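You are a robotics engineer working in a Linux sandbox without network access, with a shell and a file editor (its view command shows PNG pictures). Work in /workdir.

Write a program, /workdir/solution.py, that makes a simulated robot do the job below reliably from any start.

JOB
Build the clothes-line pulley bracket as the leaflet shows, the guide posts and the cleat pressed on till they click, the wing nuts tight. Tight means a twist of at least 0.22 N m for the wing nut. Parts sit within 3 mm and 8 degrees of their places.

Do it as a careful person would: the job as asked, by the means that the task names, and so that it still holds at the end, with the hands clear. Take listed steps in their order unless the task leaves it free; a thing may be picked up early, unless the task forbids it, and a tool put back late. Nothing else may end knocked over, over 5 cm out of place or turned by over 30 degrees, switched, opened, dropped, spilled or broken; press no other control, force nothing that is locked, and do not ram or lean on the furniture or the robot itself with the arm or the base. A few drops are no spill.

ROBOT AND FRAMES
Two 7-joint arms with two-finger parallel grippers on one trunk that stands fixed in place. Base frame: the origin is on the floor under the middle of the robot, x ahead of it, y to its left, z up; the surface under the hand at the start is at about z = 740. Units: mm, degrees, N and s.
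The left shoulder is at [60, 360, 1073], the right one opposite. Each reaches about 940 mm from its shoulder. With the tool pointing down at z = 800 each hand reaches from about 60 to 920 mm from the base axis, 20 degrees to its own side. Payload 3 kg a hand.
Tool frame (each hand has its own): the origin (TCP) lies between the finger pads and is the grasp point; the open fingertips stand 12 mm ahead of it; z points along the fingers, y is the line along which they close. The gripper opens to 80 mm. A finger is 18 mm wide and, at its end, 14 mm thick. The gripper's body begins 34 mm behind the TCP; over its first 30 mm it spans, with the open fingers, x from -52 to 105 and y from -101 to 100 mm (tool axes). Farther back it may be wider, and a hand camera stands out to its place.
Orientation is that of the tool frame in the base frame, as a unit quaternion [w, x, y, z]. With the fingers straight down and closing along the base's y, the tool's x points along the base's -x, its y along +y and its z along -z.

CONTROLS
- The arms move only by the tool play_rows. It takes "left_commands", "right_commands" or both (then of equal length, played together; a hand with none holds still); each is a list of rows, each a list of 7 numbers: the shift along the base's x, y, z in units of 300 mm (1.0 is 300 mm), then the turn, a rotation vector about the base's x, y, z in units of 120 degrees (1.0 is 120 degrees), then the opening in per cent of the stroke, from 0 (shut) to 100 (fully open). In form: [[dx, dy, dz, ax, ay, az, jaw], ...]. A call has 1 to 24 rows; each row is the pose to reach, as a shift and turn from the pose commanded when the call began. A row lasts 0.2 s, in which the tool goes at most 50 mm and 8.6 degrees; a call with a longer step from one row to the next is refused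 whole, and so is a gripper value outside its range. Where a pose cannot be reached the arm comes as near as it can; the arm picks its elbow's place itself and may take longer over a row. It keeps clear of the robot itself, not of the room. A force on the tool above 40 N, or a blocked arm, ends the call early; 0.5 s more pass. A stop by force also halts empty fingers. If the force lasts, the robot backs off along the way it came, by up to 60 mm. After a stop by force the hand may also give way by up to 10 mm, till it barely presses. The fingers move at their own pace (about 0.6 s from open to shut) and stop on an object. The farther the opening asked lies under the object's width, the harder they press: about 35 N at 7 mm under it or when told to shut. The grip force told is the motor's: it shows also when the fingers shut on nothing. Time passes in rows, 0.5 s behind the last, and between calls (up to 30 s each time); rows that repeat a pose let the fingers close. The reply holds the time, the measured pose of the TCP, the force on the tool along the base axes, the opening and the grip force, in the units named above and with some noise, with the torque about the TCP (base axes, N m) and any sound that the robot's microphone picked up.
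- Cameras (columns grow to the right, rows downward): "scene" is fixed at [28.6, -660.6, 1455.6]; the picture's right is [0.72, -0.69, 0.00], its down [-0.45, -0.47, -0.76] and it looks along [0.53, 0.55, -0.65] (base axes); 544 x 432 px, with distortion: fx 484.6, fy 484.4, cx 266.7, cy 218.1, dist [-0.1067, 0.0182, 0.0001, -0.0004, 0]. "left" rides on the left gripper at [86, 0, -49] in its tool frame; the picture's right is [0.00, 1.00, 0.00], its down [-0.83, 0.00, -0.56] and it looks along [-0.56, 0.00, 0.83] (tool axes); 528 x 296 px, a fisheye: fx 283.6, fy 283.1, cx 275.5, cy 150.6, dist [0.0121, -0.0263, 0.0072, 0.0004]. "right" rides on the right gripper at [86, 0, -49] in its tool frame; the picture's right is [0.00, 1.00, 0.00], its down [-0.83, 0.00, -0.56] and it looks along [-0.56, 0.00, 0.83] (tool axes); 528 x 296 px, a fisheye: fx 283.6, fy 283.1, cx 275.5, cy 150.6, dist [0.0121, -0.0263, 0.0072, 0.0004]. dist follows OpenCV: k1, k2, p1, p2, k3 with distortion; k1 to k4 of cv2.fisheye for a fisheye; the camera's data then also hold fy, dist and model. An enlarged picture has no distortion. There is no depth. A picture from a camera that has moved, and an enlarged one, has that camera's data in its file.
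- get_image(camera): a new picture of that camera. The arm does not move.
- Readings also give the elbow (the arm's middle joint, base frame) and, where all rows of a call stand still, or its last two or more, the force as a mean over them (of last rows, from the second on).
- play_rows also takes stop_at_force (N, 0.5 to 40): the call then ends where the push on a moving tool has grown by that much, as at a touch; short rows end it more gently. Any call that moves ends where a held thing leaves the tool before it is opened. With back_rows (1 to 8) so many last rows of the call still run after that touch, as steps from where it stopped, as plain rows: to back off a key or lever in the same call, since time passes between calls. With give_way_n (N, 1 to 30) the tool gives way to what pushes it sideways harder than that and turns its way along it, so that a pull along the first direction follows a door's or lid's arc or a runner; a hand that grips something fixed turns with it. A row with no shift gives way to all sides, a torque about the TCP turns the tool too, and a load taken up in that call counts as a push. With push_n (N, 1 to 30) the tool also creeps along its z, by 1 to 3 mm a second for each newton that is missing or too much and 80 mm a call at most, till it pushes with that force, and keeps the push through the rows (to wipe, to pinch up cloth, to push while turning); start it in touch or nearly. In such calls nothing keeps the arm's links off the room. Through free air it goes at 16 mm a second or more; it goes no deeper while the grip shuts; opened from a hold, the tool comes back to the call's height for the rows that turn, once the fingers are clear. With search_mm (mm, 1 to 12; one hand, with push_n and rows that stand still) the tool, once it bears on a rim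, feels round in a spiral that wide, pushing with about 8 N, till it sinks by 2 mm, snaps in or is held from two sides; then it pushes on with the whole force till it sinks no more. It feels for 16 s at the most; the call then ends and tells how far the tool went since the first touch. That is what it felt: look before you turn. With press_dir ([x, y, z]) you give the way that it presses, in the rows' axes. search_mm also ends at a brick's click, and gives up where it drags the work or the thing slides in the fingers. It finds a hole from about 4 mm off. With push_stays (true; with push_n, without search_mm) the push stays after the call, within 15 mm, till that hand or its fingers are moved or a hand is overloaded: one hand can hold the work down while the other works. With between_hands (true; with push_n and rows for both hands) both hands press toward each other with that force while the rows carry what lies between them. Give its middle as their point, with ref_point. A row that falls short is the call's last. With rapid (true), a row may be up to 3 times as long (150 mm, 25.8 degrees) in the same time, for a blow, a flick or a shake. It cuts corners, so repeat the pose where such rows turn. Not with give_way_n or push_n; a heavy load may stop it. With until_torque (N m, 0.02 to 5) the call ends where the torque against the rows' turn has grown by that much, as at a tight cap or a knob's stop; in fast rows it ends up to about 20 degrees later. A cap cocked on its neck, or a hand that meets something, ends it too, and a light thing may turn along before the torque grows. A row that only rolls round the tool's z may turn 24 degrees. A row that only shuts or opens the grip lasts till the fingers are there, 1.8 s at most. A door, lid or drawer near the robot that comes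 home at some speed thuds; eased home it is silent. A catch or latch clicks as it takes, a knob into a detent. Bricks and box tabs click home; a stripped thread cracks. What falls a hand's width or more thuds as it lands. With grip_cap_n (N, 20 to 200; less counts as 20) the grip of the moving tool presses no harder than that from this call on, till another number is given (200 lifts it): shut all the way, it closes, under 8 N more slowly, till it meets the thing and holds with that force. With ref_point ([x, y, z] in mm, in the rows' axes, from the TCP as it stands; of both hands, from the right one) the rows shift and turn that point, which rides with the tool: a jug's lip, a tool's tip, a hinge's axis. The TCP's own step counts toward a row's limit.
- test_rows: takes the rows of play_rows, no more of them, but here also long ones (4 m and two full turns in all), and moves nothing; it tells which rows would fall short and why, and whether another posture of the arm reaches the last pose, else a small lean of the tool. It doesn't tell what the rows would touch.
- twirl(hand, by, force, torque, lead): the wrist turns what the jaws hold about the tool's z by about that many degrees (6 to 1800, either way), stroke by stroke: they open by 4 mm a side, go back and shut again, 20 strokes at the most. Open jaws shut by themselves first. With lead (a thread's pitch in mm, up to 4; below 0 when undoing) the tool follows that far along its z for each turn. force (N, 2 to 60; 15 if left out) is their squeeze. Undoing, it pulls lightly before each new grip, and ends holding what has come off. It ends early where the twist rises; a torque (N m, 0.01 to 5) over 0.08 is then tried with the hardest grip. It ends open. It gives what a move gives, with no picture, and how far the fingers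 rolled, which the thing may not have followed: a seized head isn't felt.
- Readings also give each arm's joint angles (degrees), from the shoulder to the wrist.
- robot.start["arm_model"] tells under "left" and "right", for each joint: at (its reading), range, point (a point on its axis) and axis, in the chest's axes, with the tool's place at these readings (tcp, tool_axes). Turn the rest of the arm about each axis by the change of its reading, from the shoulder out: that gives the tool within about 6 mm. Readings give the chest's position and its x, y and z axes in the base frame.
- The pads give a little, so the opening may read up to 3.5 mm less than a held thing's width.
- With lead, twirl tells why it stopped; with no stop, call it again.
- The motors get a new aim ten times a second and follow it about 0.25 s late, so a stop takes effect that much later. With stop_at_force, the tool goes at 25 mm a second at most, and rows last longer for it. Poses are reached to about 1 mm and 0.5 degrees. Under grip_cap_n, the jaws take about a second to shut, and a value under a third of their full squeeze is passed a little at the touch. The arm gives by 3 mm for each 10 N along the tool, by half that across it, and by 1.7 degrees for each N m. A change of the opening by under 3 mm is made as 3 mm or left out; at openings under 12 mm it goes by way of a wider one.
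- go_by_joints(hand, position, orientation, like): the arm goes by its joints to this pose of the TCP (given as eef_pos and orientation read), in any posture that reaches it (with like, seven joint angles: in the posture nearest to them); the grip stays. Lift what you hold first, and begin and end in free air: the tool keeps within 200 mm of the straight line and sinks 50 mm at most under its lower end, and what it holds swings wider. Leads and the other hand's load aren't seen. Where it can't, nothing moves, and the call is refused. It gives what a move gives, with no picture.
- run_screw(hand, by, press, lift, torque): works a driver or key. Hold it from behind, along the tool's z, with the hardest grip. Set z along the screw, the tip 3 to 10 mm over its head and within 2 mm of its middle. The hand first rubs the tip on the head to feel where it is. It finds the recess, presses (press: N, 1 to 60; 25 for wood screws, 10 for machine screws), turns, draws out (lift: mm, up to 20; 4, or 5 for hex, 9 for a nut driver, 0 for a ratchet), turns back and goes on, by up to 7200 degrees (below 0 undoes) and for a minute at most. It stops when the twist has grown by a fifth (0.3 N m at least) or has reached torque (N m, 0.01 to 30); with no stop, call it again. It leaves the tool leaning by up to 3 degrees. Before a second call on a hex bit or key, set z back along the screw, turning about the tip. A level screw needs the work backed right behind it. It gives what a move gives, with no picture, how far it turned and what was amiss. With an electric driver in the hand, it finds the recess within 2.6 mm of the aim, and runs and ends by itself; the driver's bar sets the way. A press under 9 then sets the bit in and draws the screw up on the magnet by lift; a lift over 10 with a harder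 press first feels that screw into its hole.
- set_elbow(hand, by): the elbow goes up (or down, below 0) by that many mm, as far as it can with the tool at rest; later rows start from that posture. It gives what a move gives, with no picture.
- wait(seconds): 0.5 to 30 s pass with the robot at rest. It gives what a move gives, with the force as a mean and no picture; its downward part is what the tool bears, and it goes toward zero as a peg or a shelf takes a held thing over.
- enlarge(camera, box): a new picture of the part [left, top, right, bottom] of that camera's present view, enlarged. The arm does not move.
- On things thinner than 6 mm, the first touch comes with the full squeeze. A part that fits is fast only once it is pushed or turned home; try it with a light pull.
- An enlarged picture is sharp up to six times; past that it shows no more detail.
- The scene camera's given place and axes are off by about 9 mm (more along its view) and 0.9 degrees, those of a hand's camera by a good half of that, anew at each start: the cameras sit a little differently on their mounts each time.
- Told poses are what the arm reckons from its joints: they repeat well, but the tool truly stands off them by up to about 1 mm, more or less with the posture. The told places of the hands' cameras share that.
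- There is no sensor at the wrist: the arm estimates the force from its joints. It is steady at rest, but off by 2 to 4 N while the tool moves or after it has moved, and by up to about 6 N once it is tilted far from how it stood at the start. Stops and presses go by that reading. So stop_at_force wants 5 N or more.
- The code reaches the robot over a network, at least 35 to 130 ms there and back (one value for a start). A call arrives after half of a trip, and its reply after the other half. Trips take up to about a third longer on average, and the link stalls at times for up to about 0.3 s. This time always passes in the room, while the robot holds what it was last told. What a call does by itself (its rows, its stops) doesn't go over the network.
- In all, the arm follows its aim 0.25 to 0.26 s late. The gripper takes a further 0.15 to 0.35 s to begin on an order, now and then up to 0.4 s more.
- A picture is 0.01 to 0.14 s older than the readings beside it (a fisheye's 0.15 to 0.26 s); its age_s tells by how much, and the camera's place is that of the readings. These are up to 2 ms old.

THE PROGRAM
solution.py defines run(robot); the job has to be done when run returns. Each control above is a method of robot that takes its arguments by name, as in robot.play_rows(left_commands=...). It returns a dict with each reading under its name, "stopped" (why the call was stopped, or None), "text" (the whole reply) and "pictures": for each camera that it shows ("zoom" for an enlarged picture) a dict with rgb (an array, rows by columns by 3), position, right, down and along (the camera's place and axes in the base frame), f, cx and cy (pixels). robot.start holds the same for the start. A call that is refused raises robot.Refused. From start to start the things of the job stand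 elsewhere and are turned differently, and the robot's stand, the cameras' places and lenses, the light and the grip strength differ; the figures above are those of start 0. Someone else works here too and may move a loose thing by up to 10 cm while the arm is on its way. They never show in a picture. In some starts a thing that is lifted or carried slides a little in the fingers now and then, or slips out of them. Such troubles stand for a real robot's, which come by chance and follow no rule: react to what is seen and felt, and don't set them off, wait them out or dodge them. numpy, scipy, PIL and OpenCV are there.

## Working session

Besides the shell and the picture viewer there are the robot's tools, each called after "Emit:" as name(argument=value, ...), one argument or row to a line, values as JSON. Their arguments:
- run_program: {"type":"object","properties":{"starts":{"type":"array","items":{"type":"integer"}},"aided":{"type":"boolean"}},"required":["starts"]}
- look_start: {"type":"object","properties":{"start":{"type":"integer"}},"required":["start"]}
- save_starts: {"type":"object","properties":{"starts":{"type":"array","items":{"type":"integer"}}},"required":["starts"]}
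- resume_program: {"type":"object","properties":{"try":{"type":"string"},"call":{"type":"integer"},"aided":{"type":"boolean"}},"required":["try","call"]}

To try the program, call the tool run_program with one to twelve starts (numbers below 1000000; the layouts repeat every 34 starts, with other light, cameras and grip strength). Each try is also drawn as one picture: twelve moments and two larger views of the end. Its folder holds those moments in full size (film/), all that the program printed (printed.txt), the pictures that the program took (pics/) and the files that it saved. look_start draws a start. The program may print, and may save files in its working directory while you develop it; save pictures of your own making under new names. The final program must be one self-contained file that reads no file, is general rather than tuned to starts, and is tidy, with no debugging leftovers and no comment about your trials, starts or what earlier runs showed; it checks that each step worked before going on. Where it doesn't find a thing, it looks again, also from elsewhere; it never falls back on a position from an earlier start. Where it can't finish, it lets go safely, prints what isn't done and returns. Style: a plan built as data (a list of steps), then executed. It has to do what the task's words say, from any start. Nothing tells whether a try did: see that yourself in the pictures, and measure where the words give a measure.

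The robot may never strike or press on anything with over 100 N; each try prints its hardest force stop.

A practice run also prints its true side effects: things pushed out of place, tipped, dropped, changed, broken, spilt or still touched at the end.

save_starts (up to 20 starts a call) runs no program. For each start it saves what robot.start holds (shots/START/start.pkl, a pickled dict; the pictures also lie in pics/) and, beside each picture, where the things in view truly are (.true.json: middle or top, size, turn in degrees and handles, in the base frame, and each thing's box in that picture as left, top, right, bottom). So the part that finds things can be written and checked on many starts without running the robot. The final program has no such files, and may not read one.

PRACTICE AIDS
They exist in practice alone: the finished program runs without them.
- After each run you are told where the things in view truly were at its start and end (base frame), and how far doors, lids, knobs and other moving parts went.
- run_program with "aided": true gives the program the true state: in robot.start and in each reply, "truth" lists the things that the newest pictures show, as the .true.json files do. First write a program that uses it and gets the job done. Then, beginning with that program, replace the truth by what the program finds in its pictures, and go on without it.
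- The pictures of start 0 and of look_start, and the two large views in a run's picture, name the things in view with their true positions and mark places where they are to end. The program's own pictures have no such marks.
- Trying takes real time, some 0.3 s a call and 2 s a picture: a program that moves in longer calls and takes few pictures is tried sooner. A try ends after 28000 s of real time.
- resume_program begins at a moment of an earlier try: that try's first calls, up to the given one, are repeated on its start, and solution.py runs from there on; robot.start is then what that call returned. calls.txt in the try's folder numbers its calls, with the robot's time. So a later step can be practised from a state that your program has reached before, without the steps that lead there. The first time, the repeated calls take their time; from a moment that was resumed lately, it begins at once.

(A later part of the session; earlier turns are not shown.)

```bash
cd /workdir; cat src/10_geometry* src/20_shapes* src/25_plan*
```

```text
import math
from dataclasses import dataclass
from functools import cached_property, lru_cache
from typing import Callable

import cv2
import numpy as np
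from scipy.optimize import least_squares
from scipy.spatial import ConvexHull
from scipy.spatial.transform import Rotation

TABLE = 740.0
EX, EY, EZ = np.eye(3)


class Trouble(Exception):
    """One attempt at a step went wrong."""


class Refusal(Trouble):
    """The robot would not make a move."""


# ---------------------------------------------------------------- poses (4 x 4, mm and degrees)

def shift(x=0.0, y=0.0, z=0.0):
    pose = np.eye(4)
    pose[:3, 3] = x, y, z
    return pose


def turn(x=0.0, y=0.0, z=0.0):
    """A turn by a rotation vector."""
    pose = np.eye(4)
    pose[:3, :3] = cv2.Rodrigues(np.radians([x, y, z]))[0]
    return pose


def inverse(pose):
    back = np.eye(4)
    back[:3, :3] = pose[:3, :3].T
    back[:3, 3] = -pose[:3, :3].T @ pose[:3, 3]
    return back


def carry(pose, points):
    return np.asarray(points, float) @ pose[:3, :3].T + pose[:3, 3]


def place_of(pose):
    return pose[:3, 3].copy()


def moved_to(pose, place):
    return shift(*(place - place_of(pose))) @ pose


def raised(pose, by):
    return shift(z=by) @ pose


def apart(one, other):
    """The level distance between two poses."""
    return length(one[:2, 3] - other[:2, 3])


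def lean_of(pose):
    """The angle between the pose's z and the vertical."""
    return math.degrees(math.acos(np.clip(pose[2, 2], -1, 1)))


def turn_between(old, new):
    return Rotation.from_matrix(new[:3, :3] @ old[:3, :3].T).as_rotvec(degrees=True)


def nudged(pose, change):
    """The pose shifted by change[:3] and turned about its own origin by change[3:6]."""
    return moved_to(turn(*change[3:6]) @ pose, place_of(pose) + change[:3])


def length(vector):
    return float(np.linalg.norm(vector))


def bearing(vector):
    return math.degrees(math.atan2(vector[1], vector[0]))


def toward(angle):
    return np.array([math.cos(math.radians(angle)), math.sin(math.radians(angle)), 0.0])


def wrapped(angle, period=360.0):
    return (angle + period / 2) % period - period / 2


def tool_pose(place, heading, tilt=0.0):
    """Fingers down, the camera's side facing `heading`; a positive tilt raises the camera."""
    return shift(*place) @ turn(z=heading) @ turn(y=-tilt) @ np.diag([1.0, -1.0, -1.0, 1.0])


# ---------------------------------------------------------------- arm kinematics

class Kinematics:
    def __init__(self, model, chest):
        self.zero = np.array(model["at"], float)
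        self.low, self.high = np.array(model["range"], float).T
        self.points = carry(chest, model["point"])
        axes = np.array(model["axis"], float) @ chest[:3, :3].T
        self.axes = axes / np.linalg.norm(axes, axis=1, keepdims=True)
        tool = shift(*model["tcp"])
        tool[:3, :3] = Rotation.from_matrix(np.array(model["tool_axes"]).T).as_matrix()
        self.tool = chest @ tool
        self.shoulder = self.points[0]

    def forward(self, joints):
        """The tool's pose, and each joint's place and axis."""
        turns = Rotation.from_rotvec(self.axes * (joints - self.zero)[:, None], degrees=True).as_matrix()
        steps = np.tile(np.eye(4), (7, 1, 1))
        steps[:, :3, :3] = turns
        steps[:, :3, 3] = self.points - np.einsum("ijk,ik->ij", turns, self.points)
        for index in range(1, 7):
            steps[index] = steps[index - 1] @ steps[index]
        points = np.einsum("ijk,ik->ij", steps[:, :3, :3], self.points) + steps[:, :3, 3]
        return steps[6] @ self.tool, points, np.einsum("ijk,ik->ij", steps[:, :3, :3], self.axes)

    def solve(self, pose, seed, relax=True):
        """Joint angles for the pose, starting from seed; None when it is out of reach."""
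        joints = np.array(seed, float)
        middle, half = (self.high + self.low) / 2, (self.high - self.low) / 2
        for count in range(30):
            tool, points, axes = self.forward(joints)
            error = np.r_[(pose[:3, 3] - tool[:3, 3]) / 200, np.radians(turn_between(tool, pose))]
            relaxing = relax and count < 14
            if length(error) < 1e-3 and not relaxing:
                return joints
            jacobian = np.vstack([np.cross(axes, tool[:3, 3] - points).T / 200, axes.T])
            back = jacobian.T @ np.linalg.inv(jacobian @ jacobian.T + 1e-3 * np.eye(6))
            change = back @ error
            if relaxing:
                used = (joints - middle) / half
                pull = -0.8 * used ** 5
                pull[[2, 4]] -= used[[2, 4]] * (0.5, 0.1)
                change += pull - back @ (jacobian @ pull)
            change *= min(1.0, 0.5 / max(np.abs(change).max(), 1e-9))
            joints = np.clip(joints + np.degrees(change), self.low + 7, self.high - 7)
        return None

    def strain(self, joints):
        """Small for an easy posture: far from the limits, elbow up and not stretched."""
        margin = np.minimum(joints - self.low, self.high - joints)
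        stretch = max(0.0, 60 - joints[3]) + max(0.0, 20 - abs(joints[5]))
        return float(np.maximum(0, 30 - margin).sum() + stretch + 0.5 * abs(joints[2]) + 0.1 * abs(joints[4]))

    def posture(self, pose):
        """The easiest joint angles for the pose, or None."""
        wrist = place_of(pose) - 207 * pose[:3, 2]
        if length(wrist - self.shoulder) > 800:
            return None
        sense = np.sign(self.axes[0, 2])
        swing = bearing(wrist - self.shoulder)
        roll = sense * (swing + 180 - bearing(pose[:3, 0]))
        rolls = [r for r in (wrapped(roll) - 360, wrapped(roll)) if self.low[6] - 60 < r < self.high[6] + 60]
        found = [self.solve(pose, [sense * swing, 35, 0, 105, 0, 50, r]) for r in rolls]
        return min((joints for joints in found if joints is not None), key=self.strain, default=None)


# ---------------------------------------------------------------- shapes

def box(xs, ys, zs):
    return np.array([(x, y, z) for x in xs for y in ys for z in zs], float)


def ring(radius, z, x=0.0, sides=32):
    angles = np.arange(sides) * 2 * math.pi / sides
    return np.c_[x + radius * np.cos(angles), radius * np.sin(angles), np.full(sides, float(z))]


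def arc(radius):
    return [radius * toward(angle)[:2] for angle in np.linspace(0, 90, 5)]


def lathe(*profile, x=0.0, sides=32):
    return np.vstack([ring(radius, z, x, sides) for radius, z in profile])


def slab(outline, thickness):
    return np.array([(x, side * thickness / 2, z) for x, z in outline for side in (-1, 1)], float)


class Shape:
    """Convex pieces and the mouths of their holes, as points along every edge."""

    def __init__(self, pieces, mouths=(), spacing=1.0):
        self.pieces = pieces
        self.corners = np.vstack(pieces)
        self.faces = []
        rows = []
        for index, corners in enumerate(pieces):
            hull = ConvexHull(corners)
            self.faces.append(np.unique(hull.equations.round(5), axis=0))
            for face, neighbours in enumerate(hull.neighbors):
                for other in neighbours[neighbours > face]:
                    sides = hull.equations[[face, other], :3]
                    if sides[0] @ sides[1] < 0.9999:
                        ends = corners[np.intersect1d(hull.simplices[face], hull.simplices[other])]
                        rows += self._along(*ends, sides, index, sides[0] @ sides[1] < 0.5, spacing)
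        for loop, up in mouths:
            for start, end in zip(loop, np.roll(loop, 1, axis=0)):
                rows += self._along(start, end, [up * EZ, up * EZ], -1, True, spacing)
        points, tangents, sides, owners, sharp, weights = (np.array(column) for column in zip(*rows))
        keep = np.ones(len(points), bool)
        for index, faces in enumerate(self.faces):
            buried = (points @ faces[:, :3].T + faces[:, 3]).max(1) < 0.05
            keep &= ~buried | (owners == index) | (owners < 0)
        self.points, self.tangents, self.sides = points[keep], tangents[keep], sides[keep]
        self.sharp, self.weights = sharp[keep], weights[keep]

    @staticmethod
    def _along(start, end, sides, owner, sharp, spacing):
        span = length(end - start)
        count = max(1, round(span / spacing))
        return [(start + (end - start) * (k + 0.5) / count, (end - start) / span, sides, owner, sharp,
                 span / count / spacing) for k in range(count)]

    def hides(self, points, eye):
        hidden = np.zeros(len(points), bool)
        for faces in self.faces:
            depth = points @ faces[:, :3].T + faces[:, 3] + 0.1
            rate = (eye - points) @ faces[:, :3].T
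            crossing = -depth / np.where(np.abs(rate) < 1e-9, 1e-9, rate)
            enters = np.where(rate < 0, crossing, 0).max(1)
            hidden |= np.maximum(enters, 0) < np.where(rate >= 0, crossing, 1).min(1)
        return hidden

    def edges(self, eye):
        """Points, tangents and weights of the edges seen from `eye`; creases count less than outlines."""
        facing = np.einsum("ijk,ik->ij", self.sides, eye - self.points) > 0
        outline = facing[:, 0] != facing[:, 1]
        seen = np.flatnonzero(outline | (facing[:, 0] & self.sharp))
        seen = seen[~self.hides(self.points[seen], eye)]
        return self.points[seen], self.tangents[seen], self.weights[seen] * np.where(outline[seen], 1.0, 0.4)


# The bracket's frame: origin on the table under the middle peg, x toward the free end.
DECK, PEG_TOP, STUD_TOP, TONGUE_TOP = 19.5, 30.5, 60.8, 29.0
PEGS, STUDS, TONGUE = (-80.0, 0.0, 80.0), (-120.0, -40.0, 40.0, 120.0), 176.0
WING = [(7, 1.9), (10.4, 1.9), (19.7, 13.3), (19.7, 17), (18.3, 20.2), (16.5, 21), (12.8, 21), (7, 11.6)]
TONGUE_SIDE = [(3.5, DECK), (3.5, TONGUE_TOP - 2), (2.4, TONGUE_TOP)]
HORN = [(12, 16), (27.6, 22.2), (27.6, 25.5)]


def mirrored(outline):
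    return [(-x, z) for x, z in outline]


SHAPES = {
    "post": Shape([lathe((7, 0), (7, 20.6), (6.6, 21))]),
    "bush": Shape([lathe((11, 0), (11, 2.2), (10.5, 2.7)), lathe((7, 2.7), (7, 20.6), (5.9, 22))],
                  [(ring(4.35, 22), 1)]),
    "pulley": Shape([lathe((25.9, 0), (25.9, 2.7), (20, 8.5)), lathe((20, 8.5), (25.9, 14.3), (25.9, 16.9))],
                    [(ring(radius, z), up) for radius in (8.5, 22.1) for z, up in ((17, 1), (-0.1, -1))], 1.5),
    "bar": Shape([box((-140, 140), (-12.5, 12.5), (0, 8))], [(ring(4.65, 8, x, 16), 1) for x in STUDS], 1.5),
    "nut": Shape([lathe((8.4, 0), (8.4, 10.3), (7.6, 11.1)), slab(WING, 3.7), slab(mirrored(WING), 3.7)],
                 [(ring(4.1, 11.1), 1), (ring(5.1, 0), -1)]),
    "cleat": Shape([box((-12.5, 12.5), (-7.5, 7.5), (0, 16)), slab(HORN + mirrored(HORN), 12.8)]),
    "bracket": Shape([
        np.vstack([box((-195, 195), (-16 - out, 16 + out), (1.6 - up, DECK - 1.7 + up)) for out, up in arc(1.6)]),
        box((195, 198), (-17, 17), (0.5, DECK - 0.5)),
        box((-200, -195), (-50, 50), (0, 62)),
        slab([(-195, DECK), (-172, DECK), (-195, 47)], 4),
        shift(TONGUE)[:3, 3] + slab(TONGUE_SIDE + mirrored(TONGUE_SIDE), 16),
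        *[lathe((3.5, DECK), (3.5, PEG_TOP - 1), (2.45, PEG_TOP), x=x, sides=16) for x in PEGS],
        *[lathe((3.95, DECK), (3.95, STUD_TOP - 1.45), (3, STUD_TOP), x=x, sides=16) for x in STUDS],
    ], spacing=1.5),
    "rest": Shape([box((x - 6, x + 6), (-24, 24), (0, 14)) for x in (-80, 80)], spacing=5),
    "leaflet": Shape([slab([(0, 0), (0, 2), (160, 300), (163, 299), (4, 0)], 417)], spacing=6),
}


@dataclass(frozen=True)
class Kind:
    """A sort of loose part; its frame is the one that it has when fitted, z up from its foot."""
    colour: str
    rests: tuple            # turns from upright in which it can lie still
    widths: tuple           # between the pads along its x, y and z; None where it cannot be gripped
    round: bool
    waists: tuple           # where along z the pads take it: upright, and lying
    steady: float           # it rights itself when let go at this lean


UP, SIDE, OVER = (0, 0, 0), (90, 0, 0), (180, 0, 0)
KINDS = {
    "post": Kind("grey", (UP, SIDE), (14, 14, 21), True, (14, 19), 16),
    "bush": Kind("brass", (UP, (101, 0, 0), OVER), (14, 14, 23), True, (14.5, 20), 30),
    "pulley": Kind("green", (UP, SIDE), (52, 52, 17), True, (9, 14), 35),
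    "bar": Kind("grey", (UP,), (None, 25, None), False, (4, 4), 0),
    "nut": Kind("grey", (UP, SIDE, (120, 0, 0), OVER), (39.5, None, 15.5), False, (16, 19.5), 22),
    "cleat": Kind("red", (UP, SIDE, OVER), (55, None, 25.5), False, (25, 25), 15),
}


def on_table(name, pose):
    """The pose let down till the shape touches the table."""
    return raised(pose, TABLE - carry(pose, SHAPES[name].corners)[:, 2].min())


def middle_of(name, pose):
    return carry(pose, (SHAPES[name].corners.min(0) + SHAPES[name].corners.max(0)) / 2)


def resting_poses(name, place, step):
    """Every way in which the part can lie with its middle over the place."""
    kind, poses = KINDS[name], []
    for rest in kind.rests:
        span = 360 if rest not in (UP, OVER) else step if kind.round else 180
        for yaw in range(0, span, step):
            pose = turn(z=yaw) @ turn(*rest)
            poses.append(on_table(name, shift(*(place - middle_of(name, pose))) @ pose))
    return poses


# ---------------------------------------------------------------- the plan

@dataclass(frozen=True)
class Step:
    name: str
    x: float            # along the bracket
    z: float            # height of the part's foot when it is home
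    top: float          # height of what it has to pass over
    entry: float        # height at which it meets what holds it
    bite: float         # it is surely on when it has sunk this much further
    finish: str
    yaw: float = 0.0

    @property
    def seat(self):
        return shift(self.x, 0, self.z) @ turn(z=self.yaw)


PLAN = [
    *[Step("post", x, DECK, PEG_TOP, PEG_TOP, 4, "press") for x in PEGS],
    *[Step("bush", x, DECK, STUD_TOP, STUD_TOP, 5, "lay") for x in STUDS],
    *[Step("pulley", x, DECK + 2.7, STUD_TOP, DECK + 22, 5, "lay") for x in STUDS],
    Step("bar", 0, DECK + 22, STUD_TOP, STUD_TOP, 5, "lay"),
    *[Step("nut", x, DECK + 30, STUD_TOP, STUD_TOP, 0.5, "tighten") for x in STUDS],
    Step("cleat", TONGUE, DECK, TONGUE_TOP, TONGUE_TOP, 4, "press", 90),
]


@lru_cache(maxsize=4)
def assembly(steps):
    """The bracket with these steps done; nuts are left out, as their wings may stand any way."""
    fitted = [carry(step.seat, piece) for step in steps if step.name != "nut" for piece in SHAPES[step.name].pieces]
    return Shape(SHAPES["bracket"].pieces + fitted, spacing=1.5)
```

```bash
cd /workdir; cat src/30_vision* src/35_finding*
```

```text
# ---------------------------------------------------------------- pictures and outline fitting

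def camera_pose(picture):
    pose = shift(*picture["position"])
    axes = np.array([picture["right"], picture["down"], picture["along"]], float).T
    pose[:3, :3] = Rotation.from_matrix(axes).as_matrix()
    return pose


class View:
    """An enlarged picture; `mount` corrects the camera's told place and axes."""

    def __init__(self, picture, mount, on_hand):
        self.rgb = np.ascontiguousarray(picture["rgb"])
        self.focal = float(picture["f"])
        self.centre = np.array([picture["cx"], picture["cy"]], float)
        self.size = np.array(self.rgb.shape[1::-1])
        self.told = camera_pose(picture)
        self.remount(mount)
        self.on_hand = on_hand
        tone = np.log(self.rgb.astype(np.float32) + 25)
        crisp = cv2.GaussianBlur(tone, (0, 0), 1.2) - cv2.GaussianBlur(tone, (0, 0), 4.0)
        self.slopes = [cv2.Sobel(crisp, cv2.CV_32F, *order, scale=1 / 8) for order in ((1, 0), (0, 1))]
        self.grain = max(float(np.median(np.linalg.norm(self.slopes[0], axis=2))), 0.0012)

    @cached_property
    def colours(self):
        """Masks by colour, judged against the wood of the table in this picture."""
        tone = np.log(cv2.GaussianBlur(self.rgb.astype(np.float32), (0, 0), 1) + 10)
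        red, yellow, light = tone[..., 0] - tone[..., 1], tone[..., 1] - tone[..., 2], tone[..., 1]
        warm = (red > 0.04) & (red < 0.45) & (yellow > 0.1) & (yellow < 0.5)
        wood = (np.median(red[warm]), np.median(yellow[warm])) if warm.mean() > 0.05 else (0.17, 0.27)
        red, yellow = red - wood[0], yellow - wood[1]
        masks = {"green": (red < -0.33) & (yellow > -0.15), "red": (red > 0.25) & (red > yellow + 0.25)}
        masks["brass"] = (yellow > 0.2) & (red > -0.2) & ~masks["red"]
        masks["grey"] = (red + yellow < -0.22) & ~masks["green"]
        masks["other"] = masks["green"] | masks["red"] | masks["brass"] | masks["grey"]
        masks["wood"] = ~masks["other"] & (light > np.median(light[warm] if warm.any() else light) - 0.55)
        round_about = cv2.medianBlur(np.clip(light * 40, 0, 255).astype(np.uint8), 75) / 40
        masks["dark"] = masks["grey"] & (light < round_about - 0.25)
        return masks

    def beside(self, others, margin=4):
        """Where neither the fingers nor these things are in the way."""
        free = np.ones(self.rgb.shape[:2], bool)
        for thing, pixels in [*((other, margin) for other in others), *((other, 12) for other in self.on_hand)]:
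            free &= cv2.dilate(self.silhouette(*thing), np.ones((2 * pixels + 1,) * 2, np.uint8)) == 0
        return free

    def remount(self, mount):
        self.camera = self.camera_for(mount)

    def camera_for(self, mount):
        return self.told @ nudged(np.eye(4), mount)

    def pixels(self, pose, points, camera=None):
        local = carry(inverse(self.camera if camera is None else camera) @ pose, points)
        return self.centre + self.focal * local[..., :2] / np.maximum(local[..., 2:], 1.0)

    def on_level(self, pixels, z):
        flat = (np.asarray(pixels, float) - self.centre) / self.focal
        rays = np.concatenate([flat, np.ones_like(flat[..., :1])], -1) @ self.camera[:3, :3].T
        eye = place_of(self.camera)
        return eye + rays * (z - eye[2]) / np.minimum(rays[..., 2:], -1e-3)

    def scale_at(self, point):
        """Pixels per mm."""
        return self.focal / carry(inverse(self.camera), point)[2]

    def edges(self, shape, pose, others=()):
        """Points (in the shape's frame), pixels, normals and weights of the edges in this picture."""
        eye = place_of(self.camera)
        points, tangents, weights = shape.edges(carry(inverse(pose), eye))
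        pixels = self.pixels(pose, points)
        ahead = self.pixels(pose, points + 0.1 * tangents) - pixels
        span = np.linalg.norm(ahead, axis=1) + 1e-9
        weights = weights * np.minimum(1, span / np.percentile(span, 80))
        seen = ((pixels > 4) & (pixels < self.size - 5)).all(1)
        for other, other_pose in [*others, *self.on_hand]:
            back = inverse(other_pose)
            seen &= ~other.hides(carry(back @ pose, points), carry(back, eye))
        return points[seen], pixels[seen], (ahead[:, ::-1] * (1, -1) / span[:, None])[seen], weights[seen]

    def nearest_edges(self, pixels, normals, reach):
        """For each point, how far along its normal the picture has an edge, and how surely (0 to 1)."""
        steps = np.arange(-math.ceil(reach) - 1, math.ceil(reach) + 2)
        where = (pixels[:, None] + steps[None, :, None] * normals[:, None]).astype(np.float32)
        across, down = (cv2.remap(slope, where, None, cv2.INTER_LINEAR) for slope in self.slopes)
        nx, ny = normals[:, None, None, 0], normals[:, None, None, 1]
        strength = np.linalg.norm(across * nx + down * ny, axis=2)
        clean = strength - 1.2 * np.linalg.norm(across * ny - down * nx, axis=2)
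        before, here, after = strength[:, :-2], strength[:, 1:-1], strength[:, 2:]
        sure = np.clip(clean[:, 1:-1] / (4 * self.grain) - 0.3, 0, 1) * ((here >= before) & (here > after))
        merit = sure * np.sqrt(here) * np.exp(-0.5 * (steps[1:-1] / reach) ** 2)
        pick = np.arange(len(pixels)), merit.argmax(1)
        bend = np.minimum(before[pick] + after[pick] - 2 * here[pick], -1e-9)
        fine = np.clip(0.5 * (before[pick] - after[pick]) / bend, -0.5, 0.5)
        return steps[1:-1][pick[1]] + fine, sure[pick]

    def silhouette(self, shape, pose):
        mask = np.zeros(self.rgb.shape[:2], np.uint8)
        for corners in shape.pieces:
            pixels = np.clip(self.pixels(pose, corners), -9000, 9000)
            cv2.fillConvexPoly(mask, cv2.convexHull(np.round(pixels).astype(np.int32)), 1)
        return mask


@dataclass(eq=False)
class Sight:
    """A shape in a picture; pose_of gives its pose from the parameters of a fit."""
    view: View
    shape: Shape
    pose_of: Callable
    others: tuple = ()


def fit_outline(sights, leeway, reaches=(2.5, 1.5, 0.8, 0.5, 0.4), mount_of=None, first=None):
    """The parameters, each kept within about its leeway, for which the shapes' edges lie on the pictures'."""
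    leeway = np.array(leeway, float)
    values = np.zeros(len(leeway)) if first is None else first
    for reach in reaches:
        matches, weights = [], []
        for sight in sights:
            view, pose = sight.view, sight.pose_of(values)
            if mount_of:
                view.remount(mount_of(values))
            points, pixels, normals, shares = view.edges(sight.shape, pose, sight.others)
            if len(points) < 8:
                continue
            scale = view.scale_at(carry(pose, points.mean(0)))
            offsets, sure = view.nearest_edges(pixels, normals, max(2.0, reach * scale))
            matches.append((view, sight.pose_of, points, normals / scale, pixels + offsets[:, None] * normals))
            weights += list(shares * sure)
        if not matches:
            break

        def misses(trial):
            return np.concatenate([
                ((view.pixels(pose_of(trial), points, mount_of and view.camera_for(mount_of(trial))) - goal)
                 * normals).sum(1) for view, pose_of, points, normals, goal in matches])

        base, start = misses(values), values.copy()
        slopes = np.array([(misses(values + step) - base) / 1e-3 for step in 1e-3 * np.eye(len(values))]).T
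        for width in (1.0, 0.5, 0.3, 0.3):
            trust = weights / (1 + ((base + slopes @ (values - start)) / (width * reach)) ** 2) / 0.3 ** 2
            normal = slopes.T @ (slopes * trust[:, None]) + np.diag(leeway ** -2)
            values = np.linalg.solve(normal, slopes.T @ (trust * (slopes @ start - base)))
    return values


def support(shape, view, pose, others=(), within=0.45):
    """The share of the shape's edges that the picture shows within so many mm."""
    points, pixels, normals, weights = view.edges(shape, pose, others)
    if len(points) < 8:
        return 0.0
    reach = max(1.5, within * view.scale_at(carry(pose, points.mean(0))))
    offsets, sure = view.nearest_edges(pixels, normals, reach)
    return float((weights * sure * (np.abs(offsets) <= reach)).sum() / weights.sum())


def refine(shape, views, pose, leeway, others=(), frame=None, **options):
    """The pose fitted to the pictures, with a leeway (0 holds it) for each shift and turn, in the frame if given."""
    frame = shift(*place_of(pose)) if frame is None else frame
    free, local = np.flatnonzero(leeway), inverse(frame) @ pose

    def pose_of(values):
        change = np.zeros(6)
        change[free] = values
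        return frame @ shift(*change[:3]) @ turn(*change[3:]) @ local

    sights = [Sight(view, shape, pose_of, others) for view in views]
    return pose_of(fit_outline(sights, np.array(leeway, float)[free], **options))


def best_matches(shape, view, poses, reach, others=(), count=4):
    """Slides each pose up to `reach` mm over the picture; the best few, moved to where they match."""
    pitch, bins = 3, 12
    scale = view.scale_at(place_of(poses[0]))
    span = max(1, round(reach * scale / pitch))
    across, down = view.slopes
    xx, xy, yy = (across * across).sum(2), (across * down).sum(2), (down * down).sum(2)
    maps = []
    for angle in np.arange(bins) * math.pi / bins:
        along = xx * math.cos(angle) ** 2 + xy * math.sin(2 * angle) + yy * math.sin(angle) ** 2
        clean = np.sqrt(np.maximum(along, 0)) - 1.5 * np.sqrt(np.maximum(xx + yy - along, 0))
        sure = cv2.dilate(np.clip(clean / (5 * view.grain) - 0.4, 0, 1), np.ones((5, 5), np.uint8))
        maps.append(np.pad(cv2.GaussianBlur(sure, (0, 0), 1.5)[::pitch, ::pitch], span + 1))
    windows = np.lib.stride_tricks.sliding_window_view(np.array(maps), (2 * span + 1,) * 2, axis=(1, 2))
    found = []
    for pose in poses:
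        points, pixels, normals, weights = view.edges(shape, pose, others)
        if len(points) < 8:
            continue
        some = slice(None, None, 1 + len(points) // 200)
        columns, rows = np.round(pixels[some] / pitch).astype(int).T + 1
        which = np.round(np.arctan2(normals[some, 1], normals[some, 0]) * bins / math.pi).astype(int) % bins
        scores = np.tensordot(weights[some] / weights[some].sum(), windows[which, rows, columns], 1)
        row, column = np.unravel_index(scores.argmax(), scores.shape)
        middle = carry(pose, points.mean(0))
        there = view.on_level(view.pixels(np.eye(4), middle) + pitch * np.array([column - span, row - span]),
                              middle[2])
        found.append((float(scores.max()), shift(*(there - middle)) @ pose))
    return [pose for _, pose in sorted(found, key=lambda match: -match[0])[:count]]


# ---------------------------------------------------------------- finding things

class Grid:
    """Square cells over the table; rows run along x, columns along y."""
    LOW, HIGH = np.array([100.0, -900.0]), np.array([1300.0, 900.0])

    def __init__(self, cell):
        self.cell = cell
        self.size = tuple(np.round((self.HIGH - self.LOW) / cell).astype(int))
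        self.places = self.LOW + cell * np.stack(np.indices(self.size), -1)

    def index(self, points):
        cells = np.round((np.asarray(points)[..., :2] - self.LOW) / self.cell).astype(int)
        return np.clip(cells[..., 0], 0, self.size[0] - 1), np.clip(cells[..., 1], 0, self.size[1] - 1)

    def disc(self, radius):
        return cv2.getStructuringElement(cv2.MORPH_ELLIPSE, (2 * round(radius / self.cell) + 1,) * 2)

    def tally(self, views, height, others=()):
        """For each cell at that height, how many views show wood there and how many show something else."""
        points = np.dstack([self.places, np.full(self.size, TABLE + height)])
        counts = np.zeros((2, *self.size), np.float32)
        for view in views:
            where = np.clip(view.pixels(np.eye(4), points), -9, 9999).astype(np.float32)
            free = view.beside(others, 8)
            for count, colour in zip(counts, ("wood", "other")):
                count += cv2.remap((view.colours[colour] & free).astype(np.float32), where, None, cv2.INTER_LINEAR)
        return counts


def find_patch(views, height, filled, bare, yaws, avoid=()):
    """The pose at which the `filled` rectangles (x, x, y, y) show no wood and the `bare` ones do, and how well."""
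    grid = Grid(4.0)
    wood, other = grid.tally(views, height)
    picture = np.where(other + wood > 0, (other - wood) / np.maximum(other + wood, 1) / 2, -0.1)
    picture = picture.astype(np.float32)
    for pose, (x0, x1, y0, y1) in avoid:
        local = (grid.places - pose[:2, 3]) @ pose[:2, :2]
        picture[((local > (x0, y0)) & (local < (x1, y1))).all(-1)] = -0.2
    offsets = grid.cell * (np.stack(np.indices((131, 131)), -1) - 65)
    best = -1.0, None
    for yaw in yaws:
        local = offsets @ turn(z=yaw)[:2, :2]
        inner, outer = (np.any([((local >= (x0, y0)) & (local <= (x1, y1))).all(-1) for x0, x1, y0, y1 in boxes], 0)
                        for boxes in (filled, bare))
        pattern = (inner / inner.sum() - outer / outer.sum()).astype(np.float32)
        scores = cv2.filter2D(picture, -1, pattern, borderType=cv2.BORDER_CONSTANT)
        if scores.max() > best[0]:
            place = grid.places[np.unravel_index(scores.argmax(), scores.shape)]
            best = float(scores.max()), shift(*place, TABLE) @ turn(z=yaw)
    return best


def find_strip(views, height, half_length, half_width, avoid):
    x, y = half_length, half_width
    bare = [(-x, x, y + 5, y + 17), (-x, x, -y - 17, -y - 5), (x + 8, x + 40, -y, y), (-x - 40, -x - 8, -y, y)]
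    return find_patch(views, height, [(-x, x, 2 - y, y - 2)], bare, range(0, 180, 2), avoid)


def mean_support(shape, views, pose, within, others=()):
    counts = [len(view.edges(shape, pose, others)[0]) + 1e-6 for view in views]
    return float(np.average([support(shape, view, pose, others, within) for view in views], weights=counts))


def find_leaflet(views):
    bare = [(-22, -6, -200, 200), (-10, 25, 216, 250), (-10, 25, -250, -216)]
    score, pose = find_patch(views, 0, [(4, 40, -204, 204)], bare, range(-24, 25, 2))
    if score < 0.6:
        raise Trouble("the leaflet was not seen")
    return refine(SHAPES["leaflet"], views, pose, (8, 15, 0, 0, 0, 2), reaches=(12, 8, 6, 4, 3))


def find_bracket(views, leaflet, last, shape):
    def best_of(guesses):
        fits = [refine(shape, views, guess, (15, 15, 0, 0, 0, 2), reaches=(10, 7, 5, 3, 2)) for guess in guesses]
        return max(((mean_support(shape, views, fit, 2), fit) for fit in fits), key=lambda match: match[0])

    score, pose = (0, None) if last is None else best_of([raised(last, TABLE - last[2, 3])])
    if score < 0.7:
        _, strip = find_strip(views, DECK, 199, 17.5, [(leaflet, (0, 400, -260, 260))])
        score, pose = best_of([strip @ turn(z=yaw) @ shift(along) for yaw in (0, 180) for along in (-16, 0, 16, 32)])
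    if score < 0.5:
        raise Trouble("the bracket was not seen")
    return pose


def find_bar(views, leaflet, bracket):
    shape = SHAPES["bar"]
    avoid = [(leaflet, (0, 400, -260, 260)), (bracket, (-215, 205, -24, 24))]
    score, pose = find_strip(views, 20, 140, 12.5, avoid)
    if score < 0.6:
        return None
    fits = [refine(shape, views, raised(pose, height), (12, 12, 0, 0, 0, 2), reaches=(8, 6, 4, 3, 2))
            for height in (14, 0)]
    pose = max(fits, key=lambda fit: mean_support(shape, views, fit, 1.5) + 0.1 * (fit[2, 3] > TABLE + 1))
    return pose if mean_support(shape, views, pose, 3) > 0.55 else None


def overlap(name, view, pose, others):
    """How well the part's silhouette agrees with the patch of its colour there."""
    size = 2 * round(4 * view.scale_at(place_of(pose))) + 1
    outline = view.silhouette(SHAPES[name], pose)
    counted = (cv2.dilate(outline, np.ones((size, size), np.uint8)) > 0) & view.beside(others, 0)
    colour = KINDS[name].colour
    masks = [view.colours[colour]] + ([view.colours["dark"]] if colour == "grey" else [])
    return max((mask & (outline > 0))[counted].sum() / max((mask | (outline > 0))[counted].sum(), 1) for mask in masks)


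def merit(name, view, pose, others):
    """From 0 to 1, how surely the picture shows the part at that pose."""
    return 0.6 * support(SHAPES[name], view, pose, others) + 0.4 * overlap(name, view, pose, others)


def identify(names, view, place, reach, others, step=15):
    """The merit, name and pose of the best explanation for what lies near the place."""
    found = [(0.0, names[0], shift(*place))]
    for name in names:
        shape = SHAPES[name]
        for pose in best_matches(shape, view, resting_poses(name, place, step), reach, others, count=5):
            spin = 0 if KINDS[name].round and abs(pose[2, 2]) > 0.9 else 12
            pose = refine(shape, [view], pose, (3, 3, 0, 0, 0, spin), others)
            found.append((merit(name, view, pose, others), name, pose))
    return max(found, key=lambda match: match[0])


def identify_bar(view, pose, reach, others):
    """The support and pose of the keeper bar near that pose, on its blocks or on the table."""
    shape, flat = SHAPES["bar"], on_table("bar", pose)
    guesses = [raised(flat, height) @ turn(z=yaw) for height in (0, 14) for yaw in (-4, -2, 0, 2, 4)]
    fits = [refine(shape, [view], guess, (3, 3, 0, 0, 0, 2), others)
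            for guess in best_matches(shape, view, guesses, reach, others, count=6)]
    return max(((support(shape, view, fit, others, 0.8), fit) for fit in fits), key=lambda match: match[0])


def blobs(view, others):
    """Colour, place and area of each patch that has the size of a part."""
    free = view.beside(others)
    for colour in ("green", "red", "brass", "grey", "dark"):
        mask = cv2.morphologyEx(view.colours[colour].astype(np.uint8), cv2.MORPH_OPEN, np.ones((3, 3), np.uint8))
        mask = cv2.morphologyEx(mask & free, cv2.MORPH_CLOSE, np.ones((5, 5), np.uint8))
        _, _, stats, centres = cv2.connectedComponentsWithStats(mask)
        for (left, top, wide, high, count), centre in zip(stats[1:], centres[1:]):
            place = view.on_level(centre, TABLE + 10)
            area = count / view.scale_at(place) ** 2
            whole = min(left, top) > 0 and (np.array([left + wide, top + high]) < view.size).all()
            low, high = {"green": (700, 6000), "red": (250, 1800)}.get(colour, (90, 1100))
            if whole and low < area < high:
                yield "grey" if colour == "dark" else colour, place


@dataclass(eq=False)
class Part:
    name: str
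    pose: np.ndarray
    merit: float = 1.0

    @property
    def middle(self):
        return middle_of(self.name, self.pose)


def find_parts(views, others, possible):
    """The small parts that the views show at possible places, the surest first."""
    sightings = [(length((place - place_of(view.camera))[:2]), colour, place, view)
                 for view in views for colour, place in blobs(view, others) if possible(place)]
    parts = []
    for _, colour, place, view in sorted(sightings, key=lambda sighting: sighting[0]):
        if any(part.merit > 0.7 and length((part.middle - place)[:2]) < 18 for part in parts):
            continue
        names = [name for name, kind in KINDS.items() if kind.colour == colour and name != "bar"]
        score, name, pose = identify(names, view, place, 8, others, step=20)
        if score > 0.5:
            parts.append(Part(name, pose, score))
    kept = []
    for part in sorted(parts, key=lambda part: -part.merit):
        if all(length((part.middle - other.middle)[:2]) > 18 for other in kept):
            kept.append(part)
    return kept


def open_end_down(view, pose):
    """A post's pose, ends swapped if need be, and how plainly its seam tells: it lies farther from the open end."""
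    eye = carry(inverse(pose), place_of(view.camera))
    angles = math.atan2(eye[1], eye[0]) + np.radians(np.arange(-56, 57, 2))
    heights = np.arange(6, 15.01, 0.05)
    points = np.stack(np.broadcast_arrays(7 * np.cos(angles)[:, None], 7 * np.sin(angles)[:, None], heights), -1)
    tone = np.log(view.rgb.astype(np.float32).mean(2) + 15)
    strip = cv2.remap(tone, view.pixels(pose, points).astype(np.float32), None, cv2.INTER_LINEAR)
    lines = cv2.GaussianBlur(strip, (0, 0), 2, sigmaY=4) - cv2.GaussianBlur(strip, (0, 0), 8, sigmaY=4)
    strength = np.sqrt((lines ** 2).mean(0))
    right, wrong = (strength[np.abs(heights - height) < 0.8].max() for height in (12.45, 8.55))
    return (pose, right / wrong) if right > wrong else (pose @ shift(z=21) @ turn(x=180), wrong / right)


def camera_mount(sights):
    """How a hand's camera really sits, from sights of that hand's pads at several openings."""
    leeway, marks = np.array([5, 5, 5, 0.4, 0.4, 0.4]), []
    for sight in sights:
        view, shape, pose = sight.view, sight.shape, sight.pose_of(None)
        ray = place_of(pose) - place_of(view.camera)
        guesses = [shift(*(share * ray)) @ pose for share in np.linspace(-0.18, 0.18, 19)]
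        fits = [refine(shape, [view], guess, (4, 4, 4, 0.7, 0.7, 0.7), reaches=(2.5, 1.5, 1, 0.6, 0.4))
                for guess in best_matches(shape, view, guesses, 24, count=5)]
        points, pixels, _, _ = view.edges(shape, max(fits, key=lambda fit: support(shape, view, fit)))
        marks.append((view, pose, points[::20], pixels[::20]))

    def misses(mount):
        return np.concatenate([mount / leeway] + [(view.pixels(pose, points, view.camera_for(mount)) - pixels).ravel()
                                                  for view, pose, points, pixels in marks])

    first = least_squares(misses, np.zeros(6), loss="soft_l1").x
    mount = fit_outline(sights, leeway, (1.5, 1, 0.6, 0.4, 0.3, 0.3), lambda values: values, first)
    if min(support(sight.shape, sight.view, sight.pose_of(None)) for sight in sights) < 0.6:
        raise Trouble("a camera did not see its own fingers well")
    return mount


def seated(name, view, seat, highest, others):
    """The support and the pose of the best match for the part anywhere on the axis of its seat."""
    shape, yaws = SHAPES[name], range(0, 180, 10) if name == "nut" else [0]
    poses = [seat @ shift(z=z) @ turn(z=yaw) for z in np.arange(-1, highest + 0.1, 1.0) for yaw in yaws]
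    poses.sort(key=lambda pose: -support(shape, view, pose, others, within=0.8))
    leeway = (0.2, 0.2, 1.5, 0, 1 if name == "bar" else 0, 0 if KINDS[name].round else 6)
    fits = [refine(shape, [view], pose, leeway, others, frame=pose, reaches=(1.2, 0.8, 0.5, 0.4)) for pose in poses[:3]]
    return max(((support(shape, view, fit, others), fit) for fit in fits), key=lambda match: match[0])


def in_hand(name, view, tool, held):
    """The support and the pose, in the tool's frame, of a part that may have slid since it was taken."""
    shape, pads, sinks = SHAPES[name], tool @ shift(z=3), np.arange(-1.5, 11, 1.5)
    if name == "bar":
        firm, loose, alongs, leans = (3, 0.5, 1, 0.1, 0.5, 0.5), (3, 0.5, 2, 0.1, 2, 0.5), (-4, -2, 0, 2, 4), (-8, 9, 2)
    else:
        firm, loose, alongs, leans = (0.2, 0.2, 0.1, 0, 1, 0.3), (0.1, 0.2, 2, 0, 5, 0.3), (0,), (-30, 31, 6)
    kept = refine(shape, [view], tool @ held, firm, frame=pads, reaches=(1.2, 0.8, 0.5, 0.4))
    guesses = [pads @ shift(x, 0, z) @ turn(y=lean) @ shift(z=-3) @ held
               for x in alongs for z in sinks for lean in range(*leans)]
    guesses.sort(key=lambda guess: -support(shape, view, guess, within=1.0))
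    slid = [refine(shape, [view], guess, loose, frame=pads, reaches=(1.5, 1, 0.6, 0.4)) for guess in guesses[:4]]
    pose = max([kept] + slid, key=lambda fit: support(shape, view, fit) + 0.06 * (fit is kept and name != "bar"))
    return support(shape, view, pose), inverse(tool) @ pose
```

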